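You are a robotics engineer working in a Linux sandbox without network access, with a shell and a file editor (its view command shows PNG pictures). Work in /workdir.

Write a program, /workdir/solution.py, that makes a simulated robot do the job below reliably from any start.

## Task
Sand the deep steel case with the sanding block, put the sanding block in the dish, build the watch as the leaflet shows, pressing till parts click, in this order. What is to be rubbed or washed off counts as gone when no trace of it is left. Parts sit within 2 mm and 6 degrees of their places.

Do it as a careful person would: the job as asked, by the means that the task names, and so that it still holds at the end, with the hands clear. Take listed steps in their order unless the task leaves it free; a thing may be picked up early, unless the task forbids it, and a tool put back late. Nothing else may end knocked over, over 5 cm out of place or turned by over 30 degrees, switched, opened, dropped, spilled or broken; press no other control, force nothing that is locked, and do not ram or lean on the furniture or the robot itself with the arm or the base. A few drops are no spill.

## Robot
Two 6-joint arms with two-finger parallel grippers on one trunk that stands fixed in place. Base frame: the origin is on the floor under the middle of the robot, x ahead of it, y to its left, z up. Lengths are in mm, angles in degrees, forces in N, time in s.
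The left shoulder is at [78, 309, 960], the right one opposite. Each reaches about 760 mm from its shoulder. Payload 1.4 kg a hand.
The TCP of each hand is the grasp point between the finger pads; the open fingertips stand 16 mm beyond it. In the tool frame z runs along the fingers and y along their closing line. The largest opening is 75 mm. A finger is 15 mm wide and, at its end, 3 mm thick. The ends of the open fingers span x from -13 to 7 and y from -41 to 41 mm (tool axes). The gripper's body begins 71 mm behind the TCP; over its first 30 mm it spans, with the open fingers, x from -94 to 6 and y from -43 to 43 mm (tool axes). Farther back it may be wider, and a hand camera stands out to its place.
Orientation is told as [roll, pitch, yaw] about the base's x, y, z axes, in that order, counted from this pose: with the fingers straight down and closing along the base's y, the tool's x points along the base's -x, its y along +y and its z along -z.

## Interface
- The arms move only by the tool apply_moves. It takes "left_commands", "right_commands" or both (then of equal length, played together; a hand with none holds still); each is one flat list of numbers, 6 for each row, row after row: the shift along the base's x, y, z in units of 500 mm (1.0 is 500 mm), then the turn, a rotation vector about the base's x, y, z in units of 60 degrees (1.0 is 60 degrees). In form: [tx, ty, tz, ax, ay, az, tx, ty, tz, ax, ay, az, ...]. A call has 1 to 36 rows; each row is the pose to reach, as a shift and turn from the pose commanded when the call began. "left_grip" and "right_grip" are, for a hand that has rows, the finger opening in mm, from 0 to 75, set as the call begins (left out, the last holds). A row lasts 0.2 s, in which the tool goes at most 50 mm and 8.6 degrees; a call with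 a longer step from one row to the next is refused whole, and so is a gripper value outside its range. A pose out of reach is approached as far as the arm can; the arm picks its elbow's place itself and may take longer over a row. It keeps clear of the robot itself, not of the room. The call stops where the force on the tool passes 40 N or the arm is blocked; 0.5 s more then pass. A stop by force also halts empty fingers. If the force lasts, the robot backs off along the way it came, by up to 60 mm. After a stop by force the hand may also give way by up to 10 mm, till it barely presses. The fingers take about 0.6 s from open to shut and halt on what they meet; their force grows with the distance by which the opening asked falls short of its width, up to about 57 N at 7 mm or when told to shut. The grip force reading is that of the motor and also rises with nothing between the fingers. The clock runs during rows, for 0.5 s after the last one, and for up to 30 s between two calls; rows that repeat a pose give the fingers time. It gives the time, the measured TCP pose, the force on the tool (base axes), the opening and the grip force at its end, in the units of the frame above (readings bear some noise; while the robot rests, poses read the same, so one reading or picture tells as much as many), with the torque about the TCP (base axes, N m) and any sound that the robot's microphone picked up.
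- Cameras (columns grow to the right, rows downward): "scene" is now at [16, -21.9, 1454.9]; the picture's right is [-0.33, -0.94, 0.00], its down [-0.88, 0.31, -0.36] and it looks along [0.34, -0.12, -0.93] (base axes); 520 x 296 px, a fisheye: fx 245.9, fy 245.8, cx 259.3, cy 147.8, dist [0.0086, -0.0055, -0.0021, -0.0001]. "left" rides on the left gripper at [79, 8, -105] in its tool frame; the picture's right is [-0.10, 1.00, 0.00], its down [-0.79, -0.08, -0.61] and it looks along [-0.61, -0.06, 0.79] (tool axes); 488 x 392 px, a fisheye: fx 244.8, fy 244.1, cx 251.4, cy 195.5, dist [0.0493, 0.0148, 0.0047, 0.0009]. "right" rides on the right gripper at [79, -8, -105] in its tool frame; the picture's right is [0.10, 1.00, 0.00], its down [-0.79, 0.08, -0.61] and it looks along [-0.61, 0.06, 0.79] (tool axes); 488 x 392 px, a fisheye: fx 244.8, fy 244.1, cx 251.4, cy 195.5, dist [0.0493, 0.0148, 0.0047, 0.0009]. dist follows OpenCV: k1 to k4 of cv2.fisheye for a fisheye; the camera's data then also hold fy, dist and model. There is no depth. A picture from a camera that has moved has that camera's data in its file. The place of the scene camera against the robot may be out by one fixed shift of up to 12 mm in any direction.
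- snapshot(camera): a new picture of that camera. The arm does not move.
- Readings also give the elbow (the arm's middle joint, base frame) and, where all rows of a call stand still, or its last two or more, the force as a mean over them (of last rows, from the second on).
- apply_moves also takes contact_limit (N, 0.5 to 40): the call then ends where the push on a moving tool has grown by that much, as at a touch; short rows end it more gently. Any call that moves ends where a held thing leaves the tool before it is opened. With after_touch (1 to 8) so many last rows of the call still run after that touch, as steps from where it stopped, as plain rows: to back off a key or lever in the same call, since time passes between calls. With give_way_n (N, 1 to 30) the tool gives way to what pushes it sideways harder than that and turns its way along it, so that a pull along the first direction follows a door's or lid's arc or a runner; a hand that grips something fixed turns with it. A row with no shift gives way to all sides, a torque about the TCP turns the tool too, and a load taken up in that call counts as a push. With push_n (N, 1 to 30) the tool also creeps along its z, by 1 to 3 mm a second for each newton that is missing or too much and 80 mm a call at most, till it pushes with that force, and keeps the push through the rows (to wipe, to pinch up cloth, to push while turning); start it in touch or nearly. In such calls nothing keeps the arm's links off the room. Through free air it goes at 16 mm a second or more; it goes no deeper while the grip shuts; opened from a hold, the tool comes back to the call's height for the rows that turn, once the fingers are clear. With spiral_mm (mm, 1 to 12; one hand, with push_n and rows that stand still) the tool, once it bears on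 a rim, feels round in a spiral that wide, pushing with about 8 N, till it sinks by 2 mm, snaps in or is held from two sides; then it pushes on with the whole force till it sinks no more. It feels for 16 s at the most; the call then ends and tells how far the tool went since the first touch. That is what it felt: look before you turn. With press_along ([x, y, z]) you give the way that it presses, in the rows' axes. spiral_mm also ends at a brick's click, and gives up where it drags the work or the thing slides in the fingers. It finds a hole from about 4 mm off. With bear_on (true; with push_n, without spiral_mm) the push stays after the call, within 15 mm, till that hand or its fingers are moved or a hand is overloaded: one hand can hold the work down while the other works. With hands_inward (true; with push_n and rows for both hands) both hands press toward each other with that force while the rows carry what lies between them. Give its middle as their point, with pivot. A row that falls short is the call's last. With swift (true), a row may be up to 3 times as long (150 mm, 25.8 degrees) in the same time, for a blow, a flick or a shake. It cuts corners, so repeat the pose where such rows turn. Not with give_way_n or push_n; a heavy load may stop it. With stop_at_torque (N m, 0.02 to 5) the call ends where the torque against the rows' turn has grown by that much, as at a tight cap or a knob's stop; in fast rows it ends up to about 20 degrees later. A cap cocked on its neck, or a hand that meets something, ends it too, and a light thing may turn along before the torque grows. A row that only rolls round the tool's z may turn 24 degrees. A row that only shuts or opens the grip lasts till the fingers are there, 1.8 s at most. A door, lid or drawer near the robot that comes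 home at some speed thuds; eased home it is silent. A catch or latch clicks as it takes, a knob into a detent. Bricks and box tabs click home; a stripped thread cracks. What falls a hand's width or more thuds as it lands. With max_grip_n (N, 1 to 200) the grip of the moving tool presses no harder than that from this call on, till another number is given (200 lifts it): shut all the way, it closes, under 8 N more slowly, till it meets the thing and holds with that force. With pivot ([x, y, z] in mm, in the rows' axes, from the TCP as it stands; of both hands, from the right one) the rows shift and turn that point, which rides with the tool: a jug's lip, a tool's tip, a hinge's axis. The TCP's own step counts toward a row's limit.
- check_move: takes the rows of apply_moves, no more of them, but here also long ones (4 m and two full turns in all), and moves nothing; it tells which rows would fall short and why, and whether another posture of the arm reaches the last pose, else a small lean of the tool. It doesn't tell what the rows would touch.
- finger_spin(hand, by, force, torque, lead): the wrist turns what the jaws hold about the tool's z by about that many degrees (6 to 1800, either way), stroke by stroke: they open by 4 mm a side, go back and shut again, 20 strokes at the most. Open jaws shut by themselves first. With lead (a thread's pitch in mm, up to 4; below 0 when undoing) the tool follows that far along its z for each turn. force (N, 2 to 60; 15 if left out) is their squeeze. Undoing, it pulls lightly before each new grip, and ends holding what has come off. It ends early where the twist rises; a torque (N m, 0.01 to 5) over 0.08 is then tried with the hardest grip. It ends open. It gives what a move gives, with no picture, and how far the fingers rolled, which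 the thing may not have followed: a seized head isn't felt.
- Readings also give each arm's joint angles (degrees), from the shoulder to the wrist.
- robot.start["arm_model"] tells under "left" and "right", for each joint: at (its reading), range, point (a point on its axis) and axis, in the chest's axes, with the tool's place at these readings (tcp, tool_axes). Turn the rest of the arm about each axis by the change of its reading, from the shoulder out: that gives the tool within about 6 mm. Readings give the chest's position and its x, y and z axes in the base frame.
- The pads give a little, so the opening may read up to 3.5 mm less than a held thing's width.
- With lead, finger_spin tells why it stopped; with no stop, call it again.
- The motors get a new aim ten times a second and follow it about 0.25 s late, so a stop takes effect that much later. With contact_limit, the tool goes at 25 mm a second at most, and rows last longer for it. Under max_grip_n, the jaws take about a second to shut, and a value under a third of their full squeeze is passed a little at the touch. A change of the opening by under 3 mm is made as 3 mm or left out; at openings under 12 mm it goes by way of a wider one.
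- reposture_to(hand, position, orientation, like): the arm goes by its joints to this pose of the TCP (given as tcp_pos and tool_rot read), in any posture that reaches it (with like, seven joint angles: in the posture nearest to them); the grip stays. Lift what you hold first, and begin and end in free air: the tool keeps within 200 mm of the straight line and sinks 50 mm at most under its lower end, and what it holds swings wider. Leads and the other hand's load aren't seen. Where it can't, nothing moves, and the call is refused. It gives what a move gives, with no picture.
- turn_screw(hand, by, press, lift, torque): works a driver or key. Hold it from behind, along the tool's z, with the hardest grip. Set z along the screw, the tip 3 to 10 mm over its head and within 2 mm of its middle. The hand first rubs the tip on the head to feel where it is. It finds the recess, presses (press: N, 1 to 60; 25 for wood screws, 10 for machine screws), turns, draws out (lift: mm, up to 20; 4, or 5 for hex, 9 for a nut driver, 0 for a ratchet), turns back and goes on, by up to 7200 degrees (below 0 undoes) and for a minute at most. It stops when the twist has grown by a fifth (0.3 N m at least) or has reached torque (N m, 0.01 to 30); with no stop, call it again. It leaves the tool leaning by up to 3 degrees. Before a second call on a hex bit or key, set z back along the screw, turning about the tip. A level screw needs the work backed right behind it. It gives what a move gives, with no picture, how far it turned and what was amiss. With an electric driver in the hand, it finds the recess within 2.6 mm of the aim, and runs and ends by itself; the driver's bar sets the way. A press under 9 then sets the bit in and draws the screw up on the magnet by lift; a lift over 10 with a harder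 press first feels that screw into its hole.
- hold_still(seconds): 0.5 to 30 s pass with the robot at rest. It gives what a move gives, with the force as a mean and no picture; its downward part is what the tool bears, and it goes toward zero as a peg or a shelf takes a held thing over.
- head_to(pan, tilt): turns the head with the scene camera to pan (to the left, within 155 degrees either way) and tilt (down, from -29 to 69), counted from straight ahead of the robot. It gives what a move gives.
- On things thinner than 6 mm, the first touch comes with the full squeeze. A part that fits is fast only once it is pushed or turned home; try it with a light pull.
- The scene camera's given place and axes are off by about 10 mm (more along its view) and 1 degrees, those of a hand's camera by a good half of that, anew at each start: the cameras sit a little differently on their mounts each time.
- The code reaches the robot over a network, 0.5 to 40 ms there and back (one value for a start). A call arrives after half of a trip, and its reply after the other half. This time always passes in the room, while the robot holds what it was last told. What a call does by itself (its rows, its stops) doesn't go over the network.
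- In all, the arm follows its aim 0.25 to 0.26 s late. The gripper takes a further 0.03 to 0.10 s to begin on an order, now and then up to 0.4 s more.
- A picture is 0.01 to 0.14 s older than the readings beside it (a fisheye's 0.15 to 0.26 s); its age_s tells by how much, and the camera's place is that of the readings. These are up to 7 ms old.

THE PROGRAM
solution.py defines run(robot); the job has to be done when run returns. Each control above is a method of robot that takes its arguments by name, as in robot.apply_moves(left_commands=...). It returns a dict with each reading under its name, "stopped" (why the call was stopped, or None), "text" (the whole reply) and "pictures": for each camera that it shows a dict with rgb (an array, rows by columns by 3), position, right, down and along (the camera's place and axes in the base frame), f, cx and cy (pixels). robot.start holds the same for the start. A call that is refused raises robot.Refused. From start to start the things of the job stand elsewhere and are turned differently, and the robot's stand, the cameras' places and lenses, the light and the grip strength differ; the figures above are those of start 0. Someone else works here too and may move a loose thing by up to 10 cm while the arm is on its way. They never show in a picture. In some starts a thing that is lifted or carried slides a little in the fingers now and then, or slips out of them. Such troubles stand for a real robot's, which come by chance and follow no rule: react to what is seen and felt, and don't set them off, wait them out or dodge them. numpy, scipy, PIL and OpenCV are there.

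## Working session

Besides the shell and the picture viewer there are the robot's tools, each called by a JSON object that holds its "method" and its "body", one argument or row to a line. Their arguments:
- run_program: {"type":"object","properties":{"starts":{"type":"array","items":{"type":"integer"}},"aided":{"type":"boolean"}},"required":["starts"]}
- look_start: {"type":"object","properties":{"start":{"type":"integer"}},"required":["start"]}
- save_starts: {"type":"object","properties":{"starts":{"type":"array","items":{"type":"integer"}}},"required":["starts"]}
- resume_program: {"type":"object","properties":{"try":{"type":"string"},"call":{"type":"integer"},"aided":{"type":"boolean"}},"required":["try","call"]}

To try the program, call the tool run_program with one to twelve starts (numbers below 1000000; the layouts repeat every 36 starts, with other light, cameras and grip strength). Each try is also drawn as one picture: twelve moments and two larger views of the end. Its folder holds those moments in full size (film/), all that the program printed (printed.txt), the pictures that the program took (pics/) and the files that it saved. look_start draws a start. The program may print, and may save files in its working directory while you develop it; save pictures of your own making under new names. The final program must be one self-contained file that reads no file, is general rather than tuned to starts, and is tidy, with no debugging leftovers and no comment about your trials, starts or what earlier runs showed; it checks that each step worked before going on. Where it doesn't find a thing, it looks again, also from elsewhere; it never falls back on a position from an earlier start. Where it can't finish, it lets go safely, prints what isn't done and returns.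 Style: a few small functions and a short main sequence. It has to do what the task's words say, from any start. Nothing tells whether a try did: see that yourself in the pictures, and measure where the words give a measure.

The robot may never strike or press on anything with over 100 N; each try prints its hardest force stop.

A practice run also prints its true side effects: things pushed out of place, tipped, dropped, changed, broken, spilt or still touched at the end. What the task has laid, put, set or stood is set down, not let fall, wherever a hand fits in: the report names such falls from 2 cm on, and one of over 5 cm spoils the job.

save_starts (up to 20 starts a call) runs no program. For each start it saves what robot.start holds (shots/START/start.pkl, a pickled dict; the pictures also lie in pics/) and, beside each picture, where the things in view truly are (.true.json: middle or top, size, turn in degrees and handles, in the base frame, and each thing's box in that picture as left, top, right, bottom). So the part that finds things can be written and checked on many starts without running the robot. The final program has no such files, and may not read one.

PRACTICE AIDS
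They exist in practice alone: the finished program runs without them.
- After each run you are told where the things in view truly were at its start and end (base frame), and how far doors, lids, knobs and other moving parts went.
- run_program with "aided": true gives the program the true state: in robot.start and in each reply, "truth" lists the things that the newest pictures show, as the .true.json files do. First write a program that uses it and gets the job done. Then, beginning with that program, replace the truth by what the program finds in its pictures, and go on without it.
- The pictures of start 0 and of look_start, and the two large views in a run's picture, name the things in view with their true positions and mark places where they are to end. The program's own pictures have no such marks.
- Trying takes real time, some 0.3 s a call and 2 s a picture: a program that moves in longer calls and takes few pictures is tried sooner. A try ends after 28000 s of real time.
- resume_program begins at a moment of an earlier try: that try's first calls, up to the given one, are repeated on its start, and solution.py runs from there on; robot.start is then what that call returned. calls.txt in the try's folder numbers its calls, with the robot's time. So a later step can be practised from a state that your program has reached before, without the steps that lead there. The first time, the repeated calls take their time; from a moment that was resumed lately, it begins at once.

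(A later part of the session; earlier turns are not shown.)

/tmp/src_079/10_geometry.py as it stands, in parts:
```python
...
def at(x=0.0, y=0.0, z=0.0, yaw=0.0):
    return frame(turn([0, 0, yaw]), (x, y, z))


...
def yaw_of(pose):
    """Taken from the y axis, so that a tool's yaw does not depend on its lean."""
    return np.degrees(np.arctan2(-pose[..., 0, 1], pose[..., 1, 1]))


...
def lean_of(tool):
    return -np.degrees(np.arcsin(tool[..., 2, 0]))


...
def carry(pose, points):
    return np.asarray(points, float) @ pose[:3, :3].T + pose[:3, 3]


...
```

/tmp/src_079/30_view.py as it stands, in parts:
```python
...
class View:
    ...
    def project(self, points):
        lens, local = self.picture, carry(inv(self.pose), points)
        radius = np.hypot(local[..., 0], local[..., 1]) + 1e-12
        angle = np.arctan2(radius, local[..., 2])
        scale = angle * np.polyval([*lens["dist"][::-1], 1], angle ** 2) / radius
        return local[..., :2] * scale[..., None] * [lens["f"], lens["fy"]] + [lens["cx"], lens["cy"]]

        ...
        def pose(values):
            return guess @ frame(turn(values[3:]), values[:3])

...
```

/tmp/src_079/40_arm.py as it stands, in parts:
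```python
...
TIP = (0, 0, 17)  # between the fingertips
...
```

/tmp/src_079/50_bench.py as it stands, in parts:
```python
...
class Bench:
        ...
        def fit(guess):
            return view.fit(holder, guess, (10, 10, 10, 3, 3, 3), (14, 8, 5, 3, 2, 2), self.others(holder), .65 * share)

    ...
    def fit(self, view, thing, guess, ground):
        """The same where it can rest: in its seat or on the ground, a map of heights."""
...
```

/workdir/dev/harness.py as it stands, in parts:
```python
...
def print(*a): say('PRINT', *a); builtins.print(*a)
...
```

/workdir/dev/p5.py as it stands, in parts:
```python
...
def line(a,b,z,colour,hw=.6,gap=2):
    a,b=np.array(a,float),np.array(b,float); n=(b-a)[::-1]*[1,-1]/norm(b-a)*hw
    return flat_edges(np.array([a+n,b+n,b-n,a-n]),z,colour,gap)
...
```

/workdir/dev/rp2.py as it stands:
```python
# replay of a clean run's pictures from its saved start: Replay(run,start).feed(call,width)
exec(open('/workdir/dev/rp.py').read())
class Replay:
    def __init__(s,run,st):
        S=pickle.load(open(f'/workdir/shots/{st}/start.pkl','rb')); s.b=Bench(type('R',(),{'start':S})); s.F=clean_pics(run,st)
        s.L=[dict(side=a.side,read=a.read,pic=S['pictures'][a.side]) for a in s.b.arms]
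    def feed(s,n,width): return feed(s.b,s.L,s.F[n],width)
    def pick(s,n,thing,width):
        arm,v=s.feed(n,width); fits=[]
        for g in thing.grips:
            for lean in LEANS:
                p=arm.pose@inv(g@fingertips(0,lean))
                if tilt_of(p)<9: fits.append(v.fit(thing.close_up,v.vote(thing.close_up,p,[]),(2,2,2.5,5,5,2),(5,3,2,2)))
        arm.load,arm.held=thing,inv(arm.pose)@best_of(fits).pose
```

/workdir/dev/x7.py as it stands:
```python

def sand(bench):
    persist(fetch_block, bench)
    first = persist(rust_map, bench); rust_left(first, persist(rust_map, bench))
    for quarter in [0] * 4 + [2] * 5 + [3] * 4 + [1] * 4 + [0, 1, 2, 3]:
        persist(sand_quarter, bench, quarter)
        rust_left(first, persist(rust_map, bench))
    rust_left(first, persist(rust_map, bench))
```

{"method": "save_starts", "body": {
  "starts": [394,395,388,389]
}}

```text
shots/394: start.pkl, pics/000_scene.true.json, pics/000_right.true.json, pics/000_left.true.json
shots/395: start.pkl, pics/000_scene.true.json, pics/000_right.true.json, pics/000_left.true.json
shots/388: start.pkl, pics/000_scene.true.json, pics/000_right.true.json, pics/000_left.true.json
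shots/389: start.pkl, pics/000_scene.true.json, pics/000_right.true.json, pics/000_left.true.json
```

View /workdir/v/a.png

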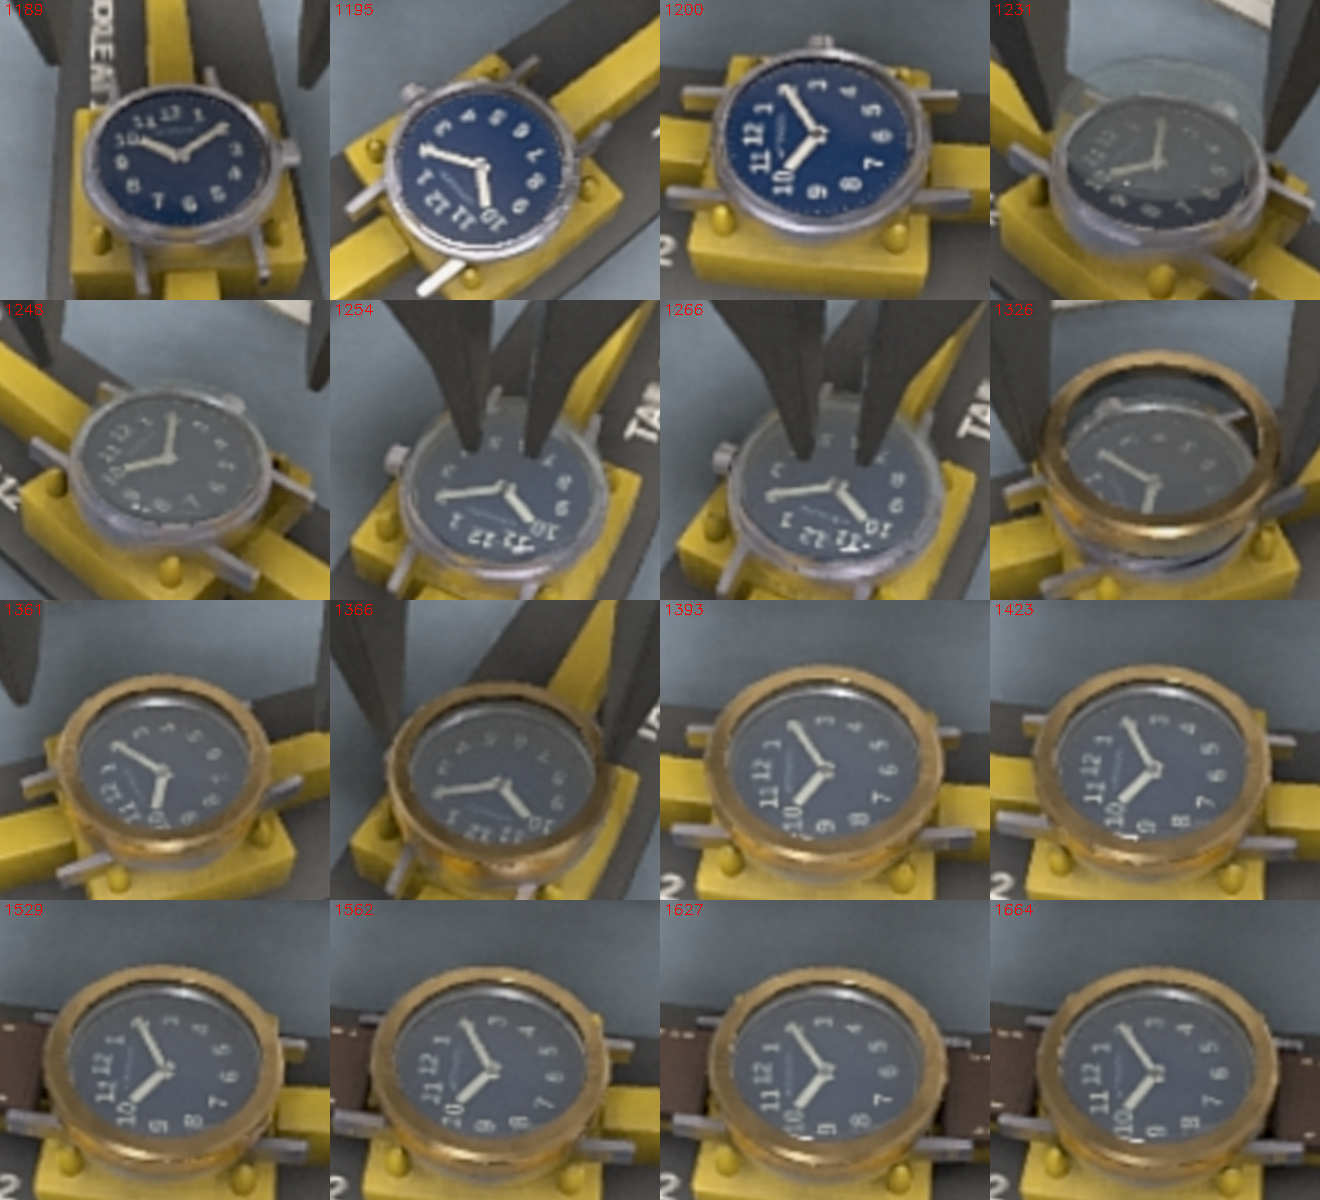

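```bash
cd /workdir && cat dev/rp.py; cat src/50_bench.py; cat > dev/x5.py <<'E'
import sys
exec(open('/workdir/dev/rp2.py').read())
run,st=int(sys.argv[1]),int(sys.argv[2]); calls=list(map(int,sys.argv[3:]))
R=Replay(run,st); b=R.b
for n in sorted(R.F):
    if n<50 or n in calls:
        arm,v=R.feed(n,75)
        if n>50:
            f=v.fit(b.dial.close_up,b.case.pose@b.dial.seat@at(yaw=3),(1,1,.5,.5,.5,6),(5,3,2,2))
            print(n,b.case in v.things,'case',r1(yaw_of(inv(b.holder.pose)@b.case.pose)),'dial',r1(yaw_of(inv(b.holder.pose)@f.pose)),'rel',r1(yaw_of(inv(b.case.pose)@f.pose)),r1((inv(b.case.pose)@f.pose)[:3,3]),round(f[0],2))
E
python3 dev/x5.py 79 394 1129 1134 1195 1200 1248 1393 1423 1529 1562 1627 1664
```

```text
# offline replay of a clean run's pictures on the state of a logged run of the same start
__name__='x'; exec(open('/workdir/dev/g4.py').read())
import json,re
def clean_pics(run,st):
    D=f'/workdir/runs/{run:03d}_start{st}'
    F={int(re.search(r'/(\d+)_',p[len(D):])[1]):p for p in glob.glob(D+'/pics/*.json') if 'true' not in p and 'scene' not in p}
    C=[int(l.split()[0]) for l in open(D+'/calls.txt') if 'snapshot' in l]
    return dict(zip(C,[F[k] for k in sorted(F) if k]))
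def pic_of(p):
    j=json.load(open(p)); j['rgb']=cv2.imread(p[:-4]+'png')[...,::-1].copy(); return j
def feed(b,L,p,width):
    side=p.split('_')[-1][:-5]; arm=b.arms[side=='right']; e=next(e for e in L if e['side']==side); given=inv(e['read'])@camera_pose(e['pic'])
    pic=pic_of(p); arm.read=camera_pose(pic)@inv(given); old=arm.angles; arm.angles=arm.chain.solve(arm.read); arm.width=width
    arm.doubt=arm.doubt+DRIFT*norm(arm.angles-old)/20
    def look():
        v=View(pic,arm.pose@arm.mount,arm.balance,arm.angles)
        for hull in hand_hulls(arm.width)[:-1]: v.hide(carry(arm.pose,hull))
        return v
    arm.look=look; return arm,b.look(arm)
def PP(b,T): return f'{r1(T[:3,3]-b.holder.pose[:3,3])} t{tilt_of(T):.1f}'


# ------------------------------------------------------------------ what lies where

FOUND = .45  # the score from which a thing counts as seen


class Bench:
    """The arms, the things and the bare places of the table."""

    def __init__(self, robot):
        self.arms = [Arm(robot, side) for side in ("left", "right")]
        self.holder, self.case, self.block = make_holder(), make_case(), make_block()
        self.board, self.rest, self.dish = self.trays = make_trays()
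        self.ring, self.dial, self.glass, self.bezel = self.round_parts = make_round_parts()
        self.buckle, self.tail = self.straps = make_straps()
        self.parts = [self.block, self.tail, self.buckle, self.dial, self.ring, self.bezel, self.glass]  # still loose
        self.things = [make_shelf(), self.holder, self.case, *self.loose]
        self.bare = np.zeros(GRID.shape[:2], np.uint8)
        self.glances = cycle(((0, 0), (-70, 70), (50, -70), (-70, -70), (50, 70)))  # each search looks from elsewhere
        self.active = None

    @property
    def loose(self):
        return [*self.trays, *self.parts]

    @property
    def loaded(self):
        return [arm for arm in self.arms if arm.load]

    @property
    def clicks(self):
        return sum(arm.clicks for arm in self.arms)

    def fitted(self, part):
        self.parts.remove(part)
        for arm in self.arms:
            arm.clicks = 0

    def use(self, arm):
        if arm is not self.active:
            self.arms[arm is self.arms[0]].park()
            self.active = arm

    def holding(self, thing):
        return next((arm for arm in self.arms if arm.load is thing), None)

    def others(self, thing):
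        return [other for other in self.things if other is not thing and other.pose is not None]

    def look(self, arm):
        """Takes a picture and sets by it the arm's errors, its load, the things nearby and the bare places."""
        view = arm.look()
        if not arm.tied:
            arm.balance = view.balance = colour_balance(view)
        if arm.load:
            arm.load.pose = arm.pose @ arm.held
        self.tie(arm, view)
        if arm.load:
            self.watch_load(view, arm)
        if self.holder in view.things and arm.load not in self.straps:  # a strap hides the lugs
            self.locate_case(view)
        for thing in self.loose:
            if thing.pose is not None and thing is not arm.load and norm(thing.middle - arm.pose[:3, 3]) < 150:
                self.detect([view], thing, anywhere=False)
        if arm.tied:
            points = level(TABLE)
            bare = (view.sharpness(points) > .1) & (view.sample(view.project(points), view.materials["table"]) > .5)
            self.bare |= cv2.morphologyEx(bare.astype(np.uint8), cv2.MORPH_OPEN, np.ones((4, 4)))
        return view

    def tie(self, arm, view):
        """The holder is fixed, level and square to the table: it shows how the arm's readings are off."""
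        def fit(guess):
            return view.fit(holder, guess, (10, 10, 10, 3, 3, 3), (14, 8, 5, 3, 2, 2), self.others(holder), .65 * share)

        holder = self.holder
        share = .27 if arm.tied and apart(arm.pose, holder.pose) < 130 else .55  # from close by, a part of it will do
        seen = fit(holder.pose) if arm.tied else best_of(fit(guess.pose) for guess in likely_poses(view, holder, TABLE))
        if .5 < seen.quality < .88:  # its long edges may fit though it lies farther along
            shifted = best_of(fit(seen.pose @ at(y=along)) for along in (-12, 12))
            seen = shifted if shifted.quality > seen.quality + .04 else seen
        if seen.quality < .62 or view.shows(view.project(carry(seen.pose, holder.edges[:, :3]))).mean() < share:
            return
        if holder.pose is None:
            holder.pose = at(*seen.pose[:2, 3], TABLE, 15 * round(yaw_of(seen.pose) / 15))
            self.case.pose = holder.pose @ at(z=CASE_FOOT)
        arm.anchor(view, seen, holder.pose)
        arm.tied = True
        view.things.append(holder)

    def locate_case(self, view):
        """The case has some play between the holder's pins; its lugs show how it is turned."""
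        case, others = self.case, self.others(self.case)
        if norm((view.pose - case.pose)[:3, 3]) < 230:
            guess = view.vote(case, self.holder.pose @ at(z=CASE_FOOT), others)
            quality, pose, certainty = view.fit(case, guess, (1, 1, .1, .1, .1, 2), (2, 2, 2), others)
            if quality > .3 and inv(certainty)[5, 5] < .4 ** 2:
                case.pose = at(*between(case.pose, pose, .6)[:2, 3], case.pose[2, 3], yaw_of(pose))
                view.things.append(case)

    def at_seat(self, part):
        return part.pose is not None and not self.holding(part) and apart(part.pose, self.case.pose @ part.seat) < 8

    def seated(self, part, pose):
        gap = (inv(self.case.pose @ part.seat) @ pose)[:3, 3]
        return norm(gap[:2]) < 3 and abs(gap[2]) < 2

    def match(self, view, thing, guess, spread):
        """Fits a loose thing near a guess; the quality also tells how well it is seen and how its colours agree."""
        others = self.others(thing)
        guess = view.vote(thing, guess, others)
        if thing is self.dial:
            guess = turned_to_twelve(view, guess)
        quality, pose, _ = view.fit(thing, guess, spread, (4, 3, 2, 2), others)
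        if thing is self.glass and (apart(pose, self.case.pose) < 35 or tilt_of(pose) > 12):  # other edges pass for it
            return Fit(0.0, pose)
        if thing is self.bezel and apart(pose, self.case.pose) < 8 and golden(view, pose) < .67:
            return Fit(0.0, pose)
        if thing in self.straps and norm(carry(pose, thing.edges[:, :3]) - self.case.pose[:3, 3], axis=1).min() < 17:
            return Fit(0.0, pose)
        core = carry(pose, (thing.edges[:, :3] + thing.centre) / 2)
        if thing in self.parts and any(other.covers(core).mean() > .7 for other in others if other in self.parts):
            return Fit(0.0, pose)
        shown = np.clip(view.sharpness(carry(pose, thing.edges[:, :3])) / .8, 0, 1).mean()
        colours = .5 + likeness(view, thing, pose) / 2 if thing.looks else np.sqrt(quality)
        return Fit(quality * shown ** .3 * colours, pose)

    def fit(self, view, thing, guess, ground):
        """The same where it can rest: in its seat or on the ground, a map of heights."""
        if thing in self.trays:
            if np.mean(ground[cells(carry(guess, thing.edges[:, :3]))] > 0) > .3:
                return Fit(0.0, guess)
            return self.match(view, thing, guess, (6, 6, 4, 1.5, 1.5, 5))
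        if thing.seat is not None and apart(self.case.pose @ thing.seat, guess) < thing.span[0] - 1:
            seat = self.case.pose @ thing.seat
            fit = self.match(view, thing, levelled(guess, seat[2, 3]), (3, 3, .3, .5, .5, 3))
            if fit.quality > FOUND and self.seated(thing, fit.pose):
                return fit
        on, beside = (resting(thing, guess, heights) for heights in (ground, cv2.erode(ground, np.ones((5, 5)))))
        height = .5 if self.board in view.things and on[2, 3] > TABLE + 10 and thing in self.round_parts else 1.5
        rests = [on, beside][:1 + (abs(on - beside).max() > .1)]
        if thing in self.straps and tilt_of(on) > 1:  # it may lean on one long edge
            rests += [on @ frame(turn([roll, 0, 0])) for roll in (-30, -15, 15, 30)]
        flat, leaning = (6, 6, height, 1, 1, 5), (6, 6, 3, 7, 4, 5)
        return best_of(self.match(view, thing, rest, flat if tilt_of(rest) < 1 else leaning)
                       for rest in rests if abs(carry(rest, thing.centre) - carry(guess, thing.centre))[2] < 11)

    def detect(self, views, thing, anywhere=True):
        """Looks for a thing in these views, at its last place or anywhere around; tells whether it shows."""
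        if thing is self.glass and self.at_seat(thing):  # there it can only be felt
            return False
        above = self.loose[self.loose.index(thing):] + [arm.load for arm in self.arms]
        ground = height_map([other for other in self.others(thing) if other not in above])
        guesses = [(view, fit) for view in views for z in thing.levels * anywhere
                   for fit in likely_poses(view, thing, TABLE + z)
                   if thing.pose is None or apart(fit.pose, thing.pose) < 230]
        guesses = [(view, fit.pose) for view, fit in sorted(guesses, key=lambda guess: -guess[1].quality)[:24]]
        guesses = [(view, thing.pose) for view in views if thing.pose is not None] + guesses
        fits = [(view, self.fit(view, thing, guess, ground)) for view, guess in guesses]
        fits += [(view, glass_on_table(view)) for view in views if thing is self.glass]
        best, seen_in = Fit(FOUND, None), None
        for view, (quality, pose, _) in fits:
            if quality and thing.pose is not None and unmoved(pose, thing.pose):
                quality += .1
            if quality > best.quality:
                best, seen_in = Fit(quality, pose), view
        if seen_in:
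            thing.pose = best.pose
            seen_in.things.append(thing)
        return bool(seen_in)

    def watch_load(self, view, arm):
        """Measures how the thing sits in the fingers, where it may have slid."""
        thing = arm.load
        thing.pose = arm.pose @ arm.held
        shape, others = thing.close_up, self.others(thing)
        still = view.fit(shape, thing.pose, (.8, .8, .8, 1, 1, 1.5), (2, 2, 2), others)
        guess = view.vote(shape, thing.pose, others)
        sight, shift = carry(guess, thing.centre) - view.pose[:3, 3], carry(guess, thing.centre) - thing.middle
        unlikely = sight * (1, 1, .4)  # of the places on the line of sight, rather one that it has sunk to
        guess = at(*-sight * (unlikely @ shift) / (unlikely @ sight)) @ guess
        slid = view.fit(shape, guess, (2, 2, 2.5, 5, 5, 2), (5, 3, 2, 2), others)
        faint = thing is self.glass and apart(thing.pose, self.case.pose) < 40  # the case's rim looks much like it
        quality, pose, _ = slid if slid.quality > max(still.quality + (.3 if faint else .08), .5) else still
        if quality > .3:
            thing.pose, arm.held = pose, inv(arm.pose) @ pose

    def heights(self, skip):
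        """Two maps of heights over the table: of the known things, and of what else may stand there."""
        hidden = (self.bare == 0) & (height_map(self.others(None)) == 0)
        depth = CELL * cv2.distanceTransform(hidden.astype(np.uint8), cv2.DIST_L2, 5).clip(0, 200)
        behind = np.inf if self.holder.pose is None else self.holder.pose[0, 3] + 60
        unknown = np.clip(2.3 * (depth - 3), 0, np.where(GRID[..., 0] > behind, 270, 26))
        return height_map(self.others(skip)), unknown
1129 True case 5.4 dial 11.2 rel 5.8 [0.7 0.1 2.9] 0.15
1134 True case 5.7 dial 8.4 rel 2.6 [0.3 0.1 2.8] 0.14
1195 True case 5.4 dial 5.6 rel 0.3 [-0.4  0.8  2.7] 0.94
1200 True case 5.5 dial 5.9 rel 0.4 [-0.4  0.8  2.6] 0.86
1248 True case 5.5 dial 5.7 rel 0.2 [-0.4  0.5  2.7] 0.68
1393 True case 5.9 dial 6.6 rel 0.6 [ 0.4 -0.   2.8] 0.58
1423 True case 0.3 dial 0.7 rel 0.4 [ 0.2 -0.1  2.8] 0.61
1529 True case 0.3 dial 0.5 rel 0.3 [ 0.2 -0.2  2.8] 0.58
1562 True case -0.2 dial 0.2 rel 0.4 [ 0.2 -0.2  2.8] 0.57
1627 True case 0.6 dial 7.7 rel 7.0 [-0.1 -0.2  2.8] 0.65
1664 True case 0.4 dial 7.0 rel 6.6 [ 0.  -0.   2.8] 0.65
```

```bash
cd /workdir && sed -n '1587,1630p' runs/079_start394/calls.txt | cut -c1-60 | tr '\n' ';'; cat > dev/x6.py <<'E'
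exec(open('/workdir/dev/rp2.py').read())
R=Replay(79,394); b=R.b
def rel(T): 
    r=inv(b.holder.pose)@T; return f'{r1(r[:3,3])} yaw {r1(yaw_of(r))} up {r1(r[:2,2]*57)}'
def dial(v):
    f=v.fit(b.dial.close_up,b.case.pose@b.dial.seat@at(yaw=3),(1,1,.5,.5,.5,6),(5,3,2,2)); return f'dial {r1(yaw_of(inv(b.holder.pose)@f.pose))} q{f[0]:.2f}'
for n in sorted(R.F):
    if n<50 or 1520<n<1585:
        arm,v=R.feed(n,75 if n<50 or n in(1529,1534,1562) else 38 if n<1562 else 30)
        if n>50: print(n,b.case in v.things,rel(b.case.pose))
    elif n==1585: R.pick(n,b.tail,20.5)
    elif 1585<n<=1617:
        arm,v=R.feed(n,20.5); print(n,b.holder in v.things,'strap',rel(b.tail.pose),'far',r1(carry(inv(b.holder.pose)@b.tail.pose,(100,0,0))),'tip',r1(carry(inv(arm.held),TIP)),'lean',r1(lean_of(inv(arm.held))),dial(v))
    elif n==1622:
        arm.load=None; arm,v=R.feed(n,34); print(n,rel(b.tail.pose),dial(v))
E
python3 dev/x6.py; python3 dev/cp.py 79 394 470,-62,775 3 65 3 1591 1597 1611 1617 1622 1627
```

```text
1587 2224.9 s reposture_to;1588 2231.1 s apply_moves;1589 2231.8 s reposture_to;1590 2233.0 s hold_still;1591 2233.0 s snapshot;1592 2234.6 s apply_moves;1593 2235.8 s apply_moves;1594 2236.9 s apply_moves;1595 2238.5 s apply_moves;1596 2239.6 s hold_still;1597 2239.7 s snapshot;1598 2241.5 s apply_moves;1599 2242.8 s apply_moves;1600 2244.0 s apply_moves;1601 2245.5 s apply_moves;1602 2247.1 s apply_moves;1603 2248.4 s apply_moves;1604 2249.6 s apply_moves;1605 2251.1 s apply_moves;1606 2252.7 s apply_moves;1607 2254.1 s apply_moves;1608 2255.2 s apply_moves;1609 2256.8 s apply_moves;1610 2257.9 s hold_still;1611 2257.9 s snapshot;1612 2259.8 s apply_moves;1613 2261.2 s apply_moves;1614 2262.3 s apply_moves;1615 2263.7 s apply_moves;1616 2264.8 s hold_still;1617 2264.8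 s snapshot;1618 2266.5 s apply_moves;1619 2267.8 s apply_moves;1620 2269.0 s apply_moves;1621 2270.1 s hold_still;1622 2270.2 s snapshot;1623 2271.5 s reposture_to;1624 2279.0 s apply_moves;1625 2279.8 s reposture_to;1626 2280.9 s hold_still;1627 2281.0 s snapshot;1628 2282.2 s reposture_to;1629 2286.2 s apply_moves;1630 2286.9 s reposture_to;1524 False [ 0.   0.  21.7] yaw -0.0 up [0. 0.]
1529 True [ 0.1  0.5 21.7] yaw 0.3 up [0. 0.]
1534 True [ 0.1  0.7 21.7] yaw -0.3 up [0. 0.]
1539 True [ 0.2  0.8 21.7] yaw 0.1 up [0. 0.]
1545 True [ 0.2  1.  21.7] yaw 0.1 up [0. 0.]
1551 True [ 0.2  1.  21.7] yaw -0.1 up [0. 0.]
1562 True [ 0.1  0.9 21.7] yaw -0.2 up [0. 0.]
1568 False [ 0.1  0.9 21.7] yaw -0.2 up [0. 0.]
1574 False [ 0.1  0.9 21.7] yaw -0.2 up [0. 0.]
1580 False [ 0.1  0.9 21.7] yaw -0.2 up [0. 0.]
1591 True strap [  0.7 -22.8  47.8] yaw -90.2 up [ 0.2 -0.6] far [   0.4 -122.8   46.8] tip [55.1  0.1  0.7] lean 7.7 dial -0.3 q0.14
1597 True strap [  0.4 -26.2  35.9] yaw -90.0 up [0.2 0.2] far [   0.5 -126.2   36.3] tip [55.   0.2  0.4] lean 7.8 dial 3.7 q0.41
1611 True strap [  0.8 -24.6  27.8] yaw -90.1 up [0.3 0. ] far [   0.7 -124.6   27.9] tip [55.   0.2  0.5] lean 7.8 dial 2.3 q0.43
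1617 True strap [  0.6 -24.   29. ] yaw -90.2 up [ 0.5 -0.4] far [   0.2 -124.    28.2] tip [55.   0.2  0.4] lean 7.8 dial 2.0 q0.40
1622 [ -0.1 -24.7  21.7] yaw -88.6 up [0.  0.1] dial 1.1 q0.38
```

View /workdir/v/a.png

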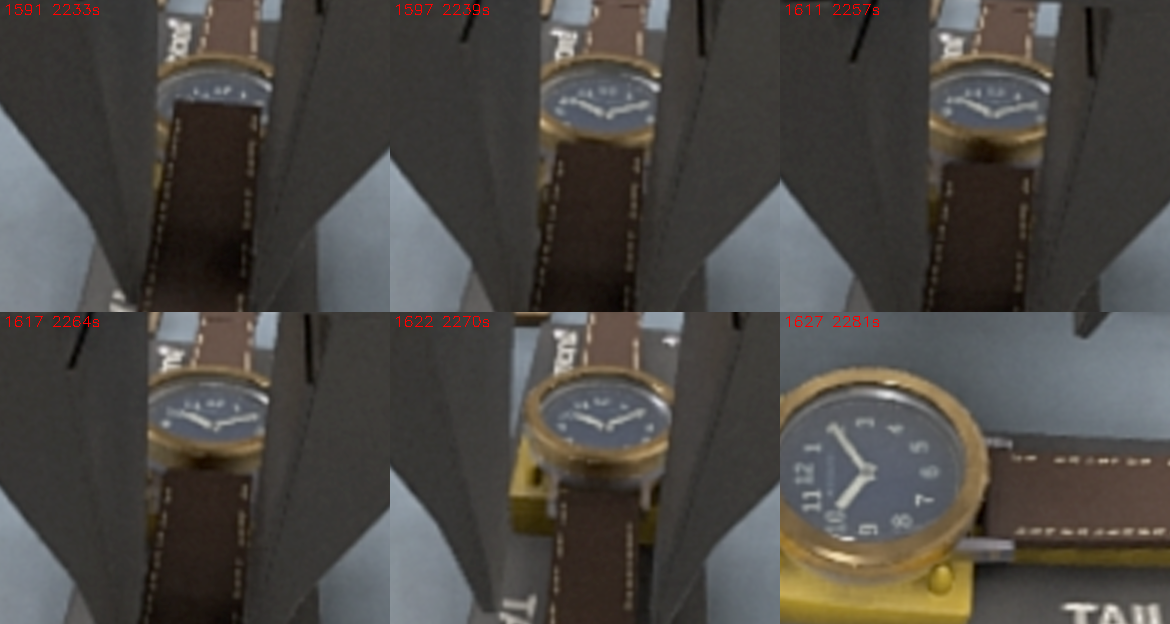

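```bash
cd /workdir && sed -n 60,276p src/40_arm.py
```

```text
        """The tool's pose and how it changes with each joint (mm and degrees a degree)."""
        pose = np.broadcast_to(np.eye(4), (*angles.shape[:-1], 4, 4))
        axes, points = [], []
        for k, (axis, point) in enumerate(zip(self.axes, self.points)):
            axes.append(pose[..., :3, :3] @ axis)
            points.append(pose[..., :3, :3] @ point + pose[..., :3, 3])
            cross = np.zeros((4, 4))
            cross[:3, :3], cross[:3, 3] = np.cross(np.eye(3), axis), np.cross(point, axis)
            angle = np.radians(angles[..., k] - self.home[k])[..., None, None]
            pose = pose @ (np.eye(4) + np.sin(angle) * cross + (1 - np.cos(angle)) * cross @ cross)
        pose = pose @ self.tool
        rates = [np.concatenate([np.radians(np.cross(axis, pose[..., :3, 3] - point)), axis], -1)
                 for axis, point in zip(axes, points)]
        return pose, np.stack(rates, -1)

    def bearing(self, pose):
        return np.degrees(np.arctan2(pose[..., 1, 3] - self.points[0, 1], pose[..., 0, 3] - self.points[0, 0]))

    def solve(self, pose):
        """Joint angles for a pose; far beyond the limits where it is out of reach."""
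        swing = self.bearing(pose) - self.bearing(self.tool)
        angles = np.broadcast_to([0, 50, 60, 60, 90, 0.0], (*pose.shape[:-2], 6)).copy()
        angles[..., 0] = wrap(self.home[0] + swing * self.axes[0, 2])
        angles[..., 5] = wrap(self.home[5] + (yaw_of(pose) - yaw_of(self.tool) - swing) * self.axes[5, 2])
        for _ in range(14):
            now, rates = self.forward(angles)
            miss = np.concatenate([pose[..., :3, 3] - now[..., :3, 3], turn_of(pose @ inv(now))], -1)
            step = np.linalg.solve(rates + 1e-9 * np.eye(6), miss[..., None])[..., 0]
            angles += step * 20 / np.maximum(abs(step).max(-1, keepdims=True), 20)
        return np.where(abs(miss).max(-1, keepdims=True) < .05, angles, 999)

    def room(self, angles):
        """Degrees to the nearest limit, or mm to where the arm is stretched out if that is less."""
        to_limit = np.minimum(angles - self.limits[:, 0], self.limits[:, 1] - angles).min(-1)
        bend = angles[..., 2] - 12
        return np.minimum(to_limit, bend * abs(bend) / 50)


class Arm:
    """One arm. Its joints are read with offsets and its place with a shift; looks at known things tell both."""

    def __init__(self, robot, side):
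        self.robot, self.side = robot, side
        self.chain = Chain(robot.start["arm_model"][side], np.array(robot.start["chest position"]))
        self.errors = np.array([0, -2.1, 1.2, .8, 0, 0, 6, 0, -3])
        self.doubt = np.diag([1.5, .7, .7, 2.5, 2.5, 3, 20, 20, 10]) ** 2
        self.balance, self.tied, self.clicks = 1.0, False, 0
        self.lags = []  # by how much the tool trailed its aim when it came down here
        self.shunned = []  # tool poses at which something went wrong
        self.load = self.held = None  # the thing in the fingers, and its pose in the tool's frame
        self.note(robot.start)
        self.aim = self.read
        self.mount = self.find_mount(robot.start["pictures"][side])

    def find_mount(self, picture):
        """Where the camera truly sits on the hand, from the outline of the fingers."""
        given = inv(self.read) @ camera_pose(picture)
        view, fingers = View(picture, given), finger_outline(self.width)
        shifts = carry(frame(given[:3, :3]), list(product(range(-12, 13, 6), range(-12, 13, 6), range(-21, 22, 7))))
        rough = best_of(view.fit(fingers, at(*shift), (4, 4, 4, .5, .5, .5), (16, 12, 8, 5, 3, 2)) for shift in shifts)
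        return inv(view.fit(fingers, at(*rough.pose[:3, 3]), (4, 4, 4, .5, .5, .5), (3, 2, 2)).pose) @ given

    def note(self, reply):
        self.readings = place, rot, angles = [list(map(float, reply[f"{self.side}_{name}"]))
                                              for name in ("tcp_pos", "tool_rot", "joint angles")]
        self.read = frame(Rotation.from_euler("xyz", rot, degrees=True).as_matrix() @ FINGERS_DOWN, place)
        self.angles = self.chain.solve(self.read)
        if self.angles[0] == 999:
            self.angles = np.array(angles)[JOINTS]
        self.width = reply[self.side + "_grip_width"]
        self.clicks += sum(line.count("snap") for line in reply["text"].splitlines() if line.startswith("heard"))

    def sag(self, angles):
        return SAG * self.chain.forward(angles)[1][..., 2, :]

    def truly(self, angles, errors):
        """Where the tool truly is at these readings of the joints."""
        pose = self.chain.forward(angles + errors[..., :6] + self.sag(angles))[0]
        pose[..., :3, 3] += errors[..., 6:]
        return pose

    def joints(self, pose):
        """What the joints read when the tool truly is at this pose."""
        angles = self.chain.solve(at(*-self.errors[6:]) @ pose) - self.errors[:6]
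        return angles - self.sag(angles - self.sag(angles))

    @property
    def pose(self):
        return self.truly(self.angles, self.errors)

    def look(self):
        self.note(self.robot.hold_still(seconds=.6))  # a picture is older than the readings
        picture = self.robot.snapshot(camera=self.side)["pictures"][self.side]
        view = View(picture, self.pose @ self.mount, self.balance, self.angles)
        for hull in hand_hulls(self.width)[:-1]:
            view.hide(carry(self.pose, hull))
        return view

    def anchor(self, view, seen, known):
        """Learns from the fit of a fixed thing that is seen elsewhere than it is known to be."""
        trials = self.errors + 1e-2 * np.vstack([np.zeros(9), np.eye(9)])
        gaps = inv(known) @ self.truly(view.angles, trials) @ self.mount @ inv(view.pose) @ seen.pose
        misses = np.c_[gaps[:, :3, 3], turn_of(gaps)]
        rates, noise = (misses[1:] - misses[0]).T * 1e2, inv(seen.certainty)
        noise *= 4 + 150 * np.trace(noise[3:, 3:])
        self.doubt += DRIFT
        gain = self.doubt @ rates.T @ inv(rates @ self.doubt @ rates.T + noise)
        self.errors = self.errors - gain @ misses[0]
        self.doubt -= gain @ rates @ self.doubt
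        view.pose = self.truly(view.angles, self.errors) @ self.mount

    def play(self, aims, step=45, opening=None, **options):
        """Commands these poses (as the motors read them) at up to step mm a row; tells whether all were run."""
        if opening is not None:
            options[self.side + "_grip"] = float(np.clip(opening, 0, 75))
        path, swing = [], 24 if options.get("swift") else 8
        for start, end in zip([self.aim, *aims], aims):
            count = int(max(norm(end[:3, 3] - start[:3, 3]) / step, norm(turn_of(end @ inv(start))) / swing)) + 1
            path += [between(start, end, (k + 1) / count) for k in range(count)]
        for first in range(0, len(path), 36):
            rows = path[first:first + 36]
            options[self.side + "_commands"] = [
                float(number) for aim in rows
                for number in (*(aim[:3, 3] - self.aim[:3, 3]) / 500, *turn_of(aim @ inv(self.aim)) / 60)]
            try:
                reply = self.robot.apply_moves(**options)
            except self.robot.Refused as refusal:
                raise Trouble(f"a move was refused: {refusal}") from None
            self.note(reply)
            stopped = reply["stopped"] or "out of reach" in reply["text"]
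            self.aim = self.read if stopped else rows[-1]
            if self.load and self.width < self.load.width - 6:
                lost, self.load = self.load, None
                lost.pose = levelled(self.pose @ self.held, TABLE)
                raise Trouble(f"the {lost.name} slipped out")
            if stopped:
                return False
        return True

    def insist(self, went_well, pose, what_else):
        if not went_well:
            self.shunned.append(pose)
            raise Trouble(f"the {self.side} arm {what_else}")

    def rise(self, by, step=12, aside=0.0):
        return self.play([at(*by * UP + aside) @ self.aim] * 2, step)

    def grip(self, opening, sink=0.0, **options):
        """Moving fingers shake the arm loose, so it is told to stay where it is, or to sink by so much."""
        aim = at(z=-sink) @ self.read
        if sink:
            self.play([aim] * 2, 3)
        self.play([aim] * 4, opening=opening, **options)

    def regain(self):
        """Makes the pose that is read the commanded one, which gets out of step at stops and near the limits."""
        place, rot, angles = self.readings
        if self.chain.room(self.angles) > 3:
            with suppress(self.robot.Refused):
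                self.robot.reposture_to(hand=self.side, position=place, orientation=rot, like=angles)
                self.aim = self.read

    def lowest(self, poses):
        """The height of the lowest point of the fingertips and the load, at these tool poses."""
        points = [TIP, *(carry(self.held, self.load.corners) if self.load else ())]
        return (poses[..., 2, :3] @ np.transpose(points)).min(-1) + poses[..., 2, 3]

    def travel(self, pose, opening=None):
        """Rises over the things on the table and swings by the joints to a pose, or to over it."""
        for _ in range(3):
            if self.lowest(self.pose) < CRUISE - 5:
                self.rise(CRUISE - self.lowest(self.pose))
        self.regain()
        goal = self.joints(at(z=max(CRUISE - self.lowest(pose), 0)) @ pose)
        self.insist(self.chain.room(goal) > -8, pose, "can't reach")
        self.doubt += DRIFT * norm(goal - self.angles) / 20
        rows = int(1.6 * norm((goal - self.angles) / [3, 3, 3, 5, 5, 5])) + 2
        shares = np.sin(np.arange(rows + 1) / rows * np.pi / 2) ** 2
        path = self.chain.forward(self.angles + shares[:, None] * (goal - self.angles))[0]
        path[:, 2, 3] += np.interp(shares, [0, 1], self.lowest(path[[0, -1]])) - self.lowest(path)
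        self.insist(self.play([*path[1:], path[-1]], opening=opening), pose, "was stopped on its way")
        self.lags = []
        self.regain()

    def park(self):
        pose = at(260, 420 * np.sign(self.chain.points[0, 1]), TABLE + 180) @ fingertips(0, 0)
        if apart(self.pose, pose) > 40:
            self.travel(pose)

    def arrive(self, pose, aside=0.0):
        """Comes down on a pose with all joints moving, and makes up for the lag that they show on the way.

        It backs off by aside as it rises, and comes down from there.
        """
        angles = self.joints(pose)
        self.insist(self.chain.room(angles) > -8, pose, "can't reach")
        starts = self.joints(np.array([frame(turn([*tilt, 0]) @ pose[:3, :3], pose[:3, 3] + 21 * UP + aside)
                                       for tilt in disc(4.4, sides=12)]))
        best = np.argmax(np.minimum(abs(starts - angles).min(1), self.chain.room(starts) + 3))
        self.insist(self.chain.room(starts[best]) > -8, pose, "can't reach")
        start, end = self.chain.forward(np.array([starts[best], angles]))[0]
        self.insist(self.play([at(*8 * UP + aside) @ self.aim, start, start], 8), pose, "was stopped")
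        for share in (.35, .65):
            self.play([between(start, end, share)] * 2, 4)
            self.lags.append([*(self.aim - self.read)[:3, 3], *turn_of(self.aim @ inv(self.read))])
        lag = np.mean(self.lags[-6:], 0)
        self.play([frame(turn(lag[3:]) @ end[:3, :3], end[:3, 3] + lag[:3])] * 2, 3)

    def straining(self, angles, force, point, most=np.inf):
        """The aim at which the soft joints, held at these angles, put just this force on a point of the tool.

        The force is scaled down where that aim would lie over most mm away.
        """
        pose, rates = self.chain.forward(angles + self.errors[:6] + self.sag(angles))
        wrench = np.r_[np.degrees(force), np.cross(pose[:3, :3] @ point, force)]
        give = np.degrees(wrench @ rates / 1000 / STIFFNESS)
        return self.chain.forward(angles + give * min(1, most / norm(rates[:3] @ give)))[0]
```

```bash
cd /workdir && cat >> dev/x6.py <<'E'
E
python3 - <<'E'
s=open('/workdir/dev/x6.py').read()
s=s.replace("def dial(v):","""IMS=[]
def dial(v):
    g=np.mgrid[24:-24:-.125,-24:24:.125]; P=np.dstack([g[1],g[0],np.full(g[0].shape,9.4)])
    px=v.project(carry(b.case.pose,P)).astype(np.float32); im=cv2.remap(v.picture['rgb'][...,::-1].copy(),px[...,0],px[...,1],cv2.INTER_CUBIC); im=(255*(im/255.)**.8).astype(np.uint8)
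    cv2.line(im,(192,0),(192,384),(0,0,255)); cv2.line(im,(0,192),(384,192),(0,0,255)); cv2.putText(im,str(n),(3,14),0,.5,(0,0,255),1); IMS.append(im)""")
s=s.replace("if n>50: print(n,b.case in v.things,rel(b.case.pose))","if n==1562: dial(v)")
s+="""
    elif n==1627: arm,v=R.feed(n,75); dial(v)
cv2.imwrite('/workdir/v/a.png',np.vstack([np.hstack([IMS[0],*IMS[2:4]]),np.hstack(IMS[4:7])]))
"""
open('/workdir/dev/x7.py','w').write(s)
E
python3 dev/x7.py | tail -1
```

```text
1622 [ -0.1 -24.7  21.7] yaw -88.6 up [0.  0.1] dial 1.1 q0.38
```

View /workdir/v/a.png

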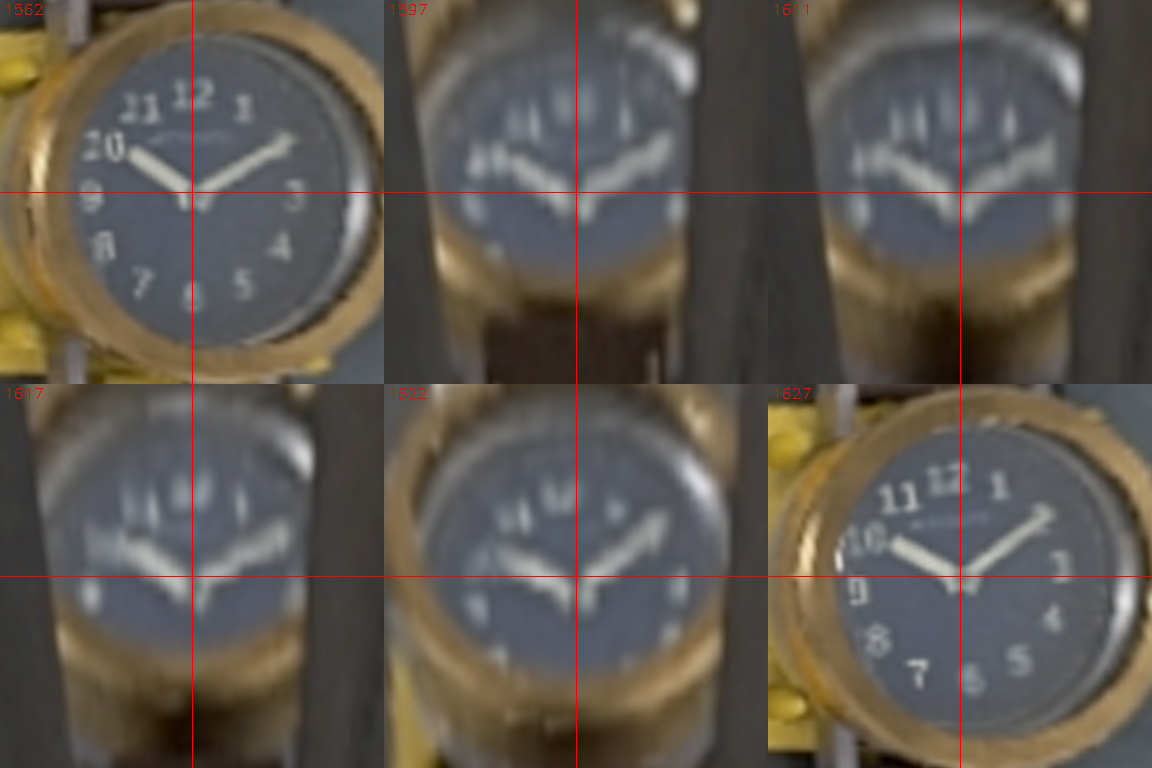

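{"method": "save_starts", "body": {
  "starts": [385,390,392]
}}

```text
shots/385: start.pkl, pics/000_scene.true.json, pics/000_right.true.json, pics/000_left.true.json
shots/390: start.pkl, pics/000_scene.true.json, pics/000_right.true.json, pics/000_left.true.json
shots/392: start.pkl, pics/000_scene.true.json, pics/000_right.true.json, pics/000_left.true.json
```

```bash
cd /workdir; for s in 395 390 392; do echo "== $s"; python3 dev/cp.py 79 $s list $(( $(tail -1 runs/079_start$s/calls.txt | awk '{print int($2)}') - 430 )) 9999; echo; done
```

```text
== 395
1410 l 1889 543 92 800 | 1415 l 1894 527 93 791 | 1421 l 1900 527 93 782 | 1427 l 1906 527 94 775 | 1440 l 1922 543 93 797 | 1445 l 1932 309 -91 784 | 1451 l 1941 304 -104 754 | 1457 l 1948 304 -105 748 | 1462 l 1954 306 -98 759 | 1468 l 1964 523 143 792 | 1474 l 1970 523 147 779 | 1484 l 1982 523 143 775 | 1490 l 1989 523 143 774 | 1496 l 1996 522 144 773 | 1501 l 2001 520 145 794 | 1506 l 2011 543 93 800 | 1511 l 2020 500 112 808 | 1516 l 2027 522 160 786 | 1522 l 2034 523 162 771 | 1528 l 2041 523 161 763 | 1536 l 2052 501 109 813 | 1541 l 2060 521 108 792 | 1547 l 2066 522 108 783 | 1553 l 2072 522 106 778 | 1565 l 2086 542 92 797 | 1574 r 2111 413 -191 786 | 1580 r 2120 413 -182 765 | 1586 r 2126 413 -184 759 | 1591 r 2133 411 -191 771 | 1598 r 2147 520 6 788 | 1604 r 2153 516 6 777 | 1610 r 2160 517 10 770 | 1615 r 2165 516 9 790 | 1625 l 2196 544 93 805 | 1630 l 2206 498 56 814 | 1635 l 2215 525 75 789 | 1641 l 2222 524 77 784 | 1651 l 2235 525 76 780 | 1665 r 2271 528 -118 885 | 1675 l 2300 545 95 802 | 
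== 390
1362 r 1754 528 -39 790 | 1368 r 1761 527 -41 787 | 1374 r 1767 528 -44 781 | 1385 r 1782 376 105 782 | 1391 r 1789 376 107 772 | 1401 r 1800 378 106 764 | 1405 r 1805 376 104 777 | 1411 r 1813 529 -42 791 | 1417 r 1819 527 -43 787 | 1423 r 1826 527 -44 778 | 1429 r 1832 527 -44 778 | 1434 r 1838 526 -44 798 | 1439 r 1842 528 -44 785 | 1445 r 1849 529 -42 790 | 1451 r 1855 529 -43 784 | 1462 r 1867 542 -69 801 | 1467 r 1872 529 -46 783 | 1473 r 1878 528 -43 782 | 1479 r 1885 529 -43 776 | 1485 r 1891 529 -43 775 | 1498 r 1907 543 -69 800 | 1504 r 1920 436 -37 784 | 1510 r 1928 433 -33 750 | 1516 r 1935 433 -30 745 | 1522 r 1942 434 -32 745 | 1527 r 1949 432 -27 754 | 1533 r 1960 519 8 795 | 1539 r 1966 521 8 783 | 1545 r 1972 520 4 775 | 1550 r 1977 518 3 797 | 1555 r 1988 539 -68 797 | 1560 r 1996 501 -32 807 | 1565 r 2006 530 -28 783 | 1571 r 2012 531 -26 784 | 1581 r 2023 532 -25 778 | 1592 r 2037 540 -68 795 | 1598 r 2052 423 -163 781 | 1604 r 2062 423 -164 764 | 1610 r 2069 422 -162 756 | 1615 r 2075 423 -169 767 | 1621 r 2086 519 -123 786 | 1627 r 2093 519 -124 775 | 1633 r 2099 520 -120 769 | 1638 r 2104 519 -121 790 | 1644 r 2116 541 -70 798 | 1649 r 2123 521 -164 805 | 1654 r 2131 529 -61 788 | 1660 r 2137 526 -57 778 | 1666 r 2144 528 -57 776 | 1675 r 2157 520 -269 864 | 1680 r 2165 543 -72 799 | 
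== 392
1405 r 1851 440 -99 794 | 1410 r 1856 424 -98 787 | 1416 r 1862 423 -98 779 | 1422 r 1869 423 -98 772 | 1435 r 1884 438 -98 793 | 1441 r 1912 225 -397 786 | 1447 r 1939 222 -401 750 | 1453 r 1945 221 -400 743 | 1458 r 1952 227 -401 756 | 1465 r 1970 420 -25 792 | 1471 r 1976 417 -19 780 | 1485 r 1993 418 -22 774 | 1490 r 1998 417 -23 795 | 1496 r 2010 439 -97 794 | 1501 r 2018 442 -70 819 | 1507 r 2031 419 -23 786 | 1513 r 2038 416 -20 768 | 1523 r 2050 418 -21 762 | 1532 r 2067 438 -67 816 | 1537 r 2074 423 -85 788 | 1543 r 2081 422 -84 779 | 1549 r 2087 423 -84 776 | 1555 r 2094 422 -84 775 | 1564 r 2106 439 -97 794 | 1569 r 2111 423 -98 787 | 1575 r 2117 423 -99 780 | 1581 r 2124 423 -98 771 | 1594 r 2140 440 -98 793 | 1600 r 2154 318 -323 784 | 1606 r 2167 317 -326 764 | 1612 r 2174 316 -326 757 | 1617 r 2181 314 -333 770 | 1623 r 2191 422 -177 786 | 1629 r 2197 422 -180 776 | 1643 r 2220 441 -98 798 | 1648 r 2227 439 -209 816 | 1653 r 2235 425 -114 785 | 1659 r 2241 423 -110 779 | 1665 r 2248 423 -112 772 | 1674 r 2260 414 -321 868 | 1679 r 2269 440 -100 797 | 
```

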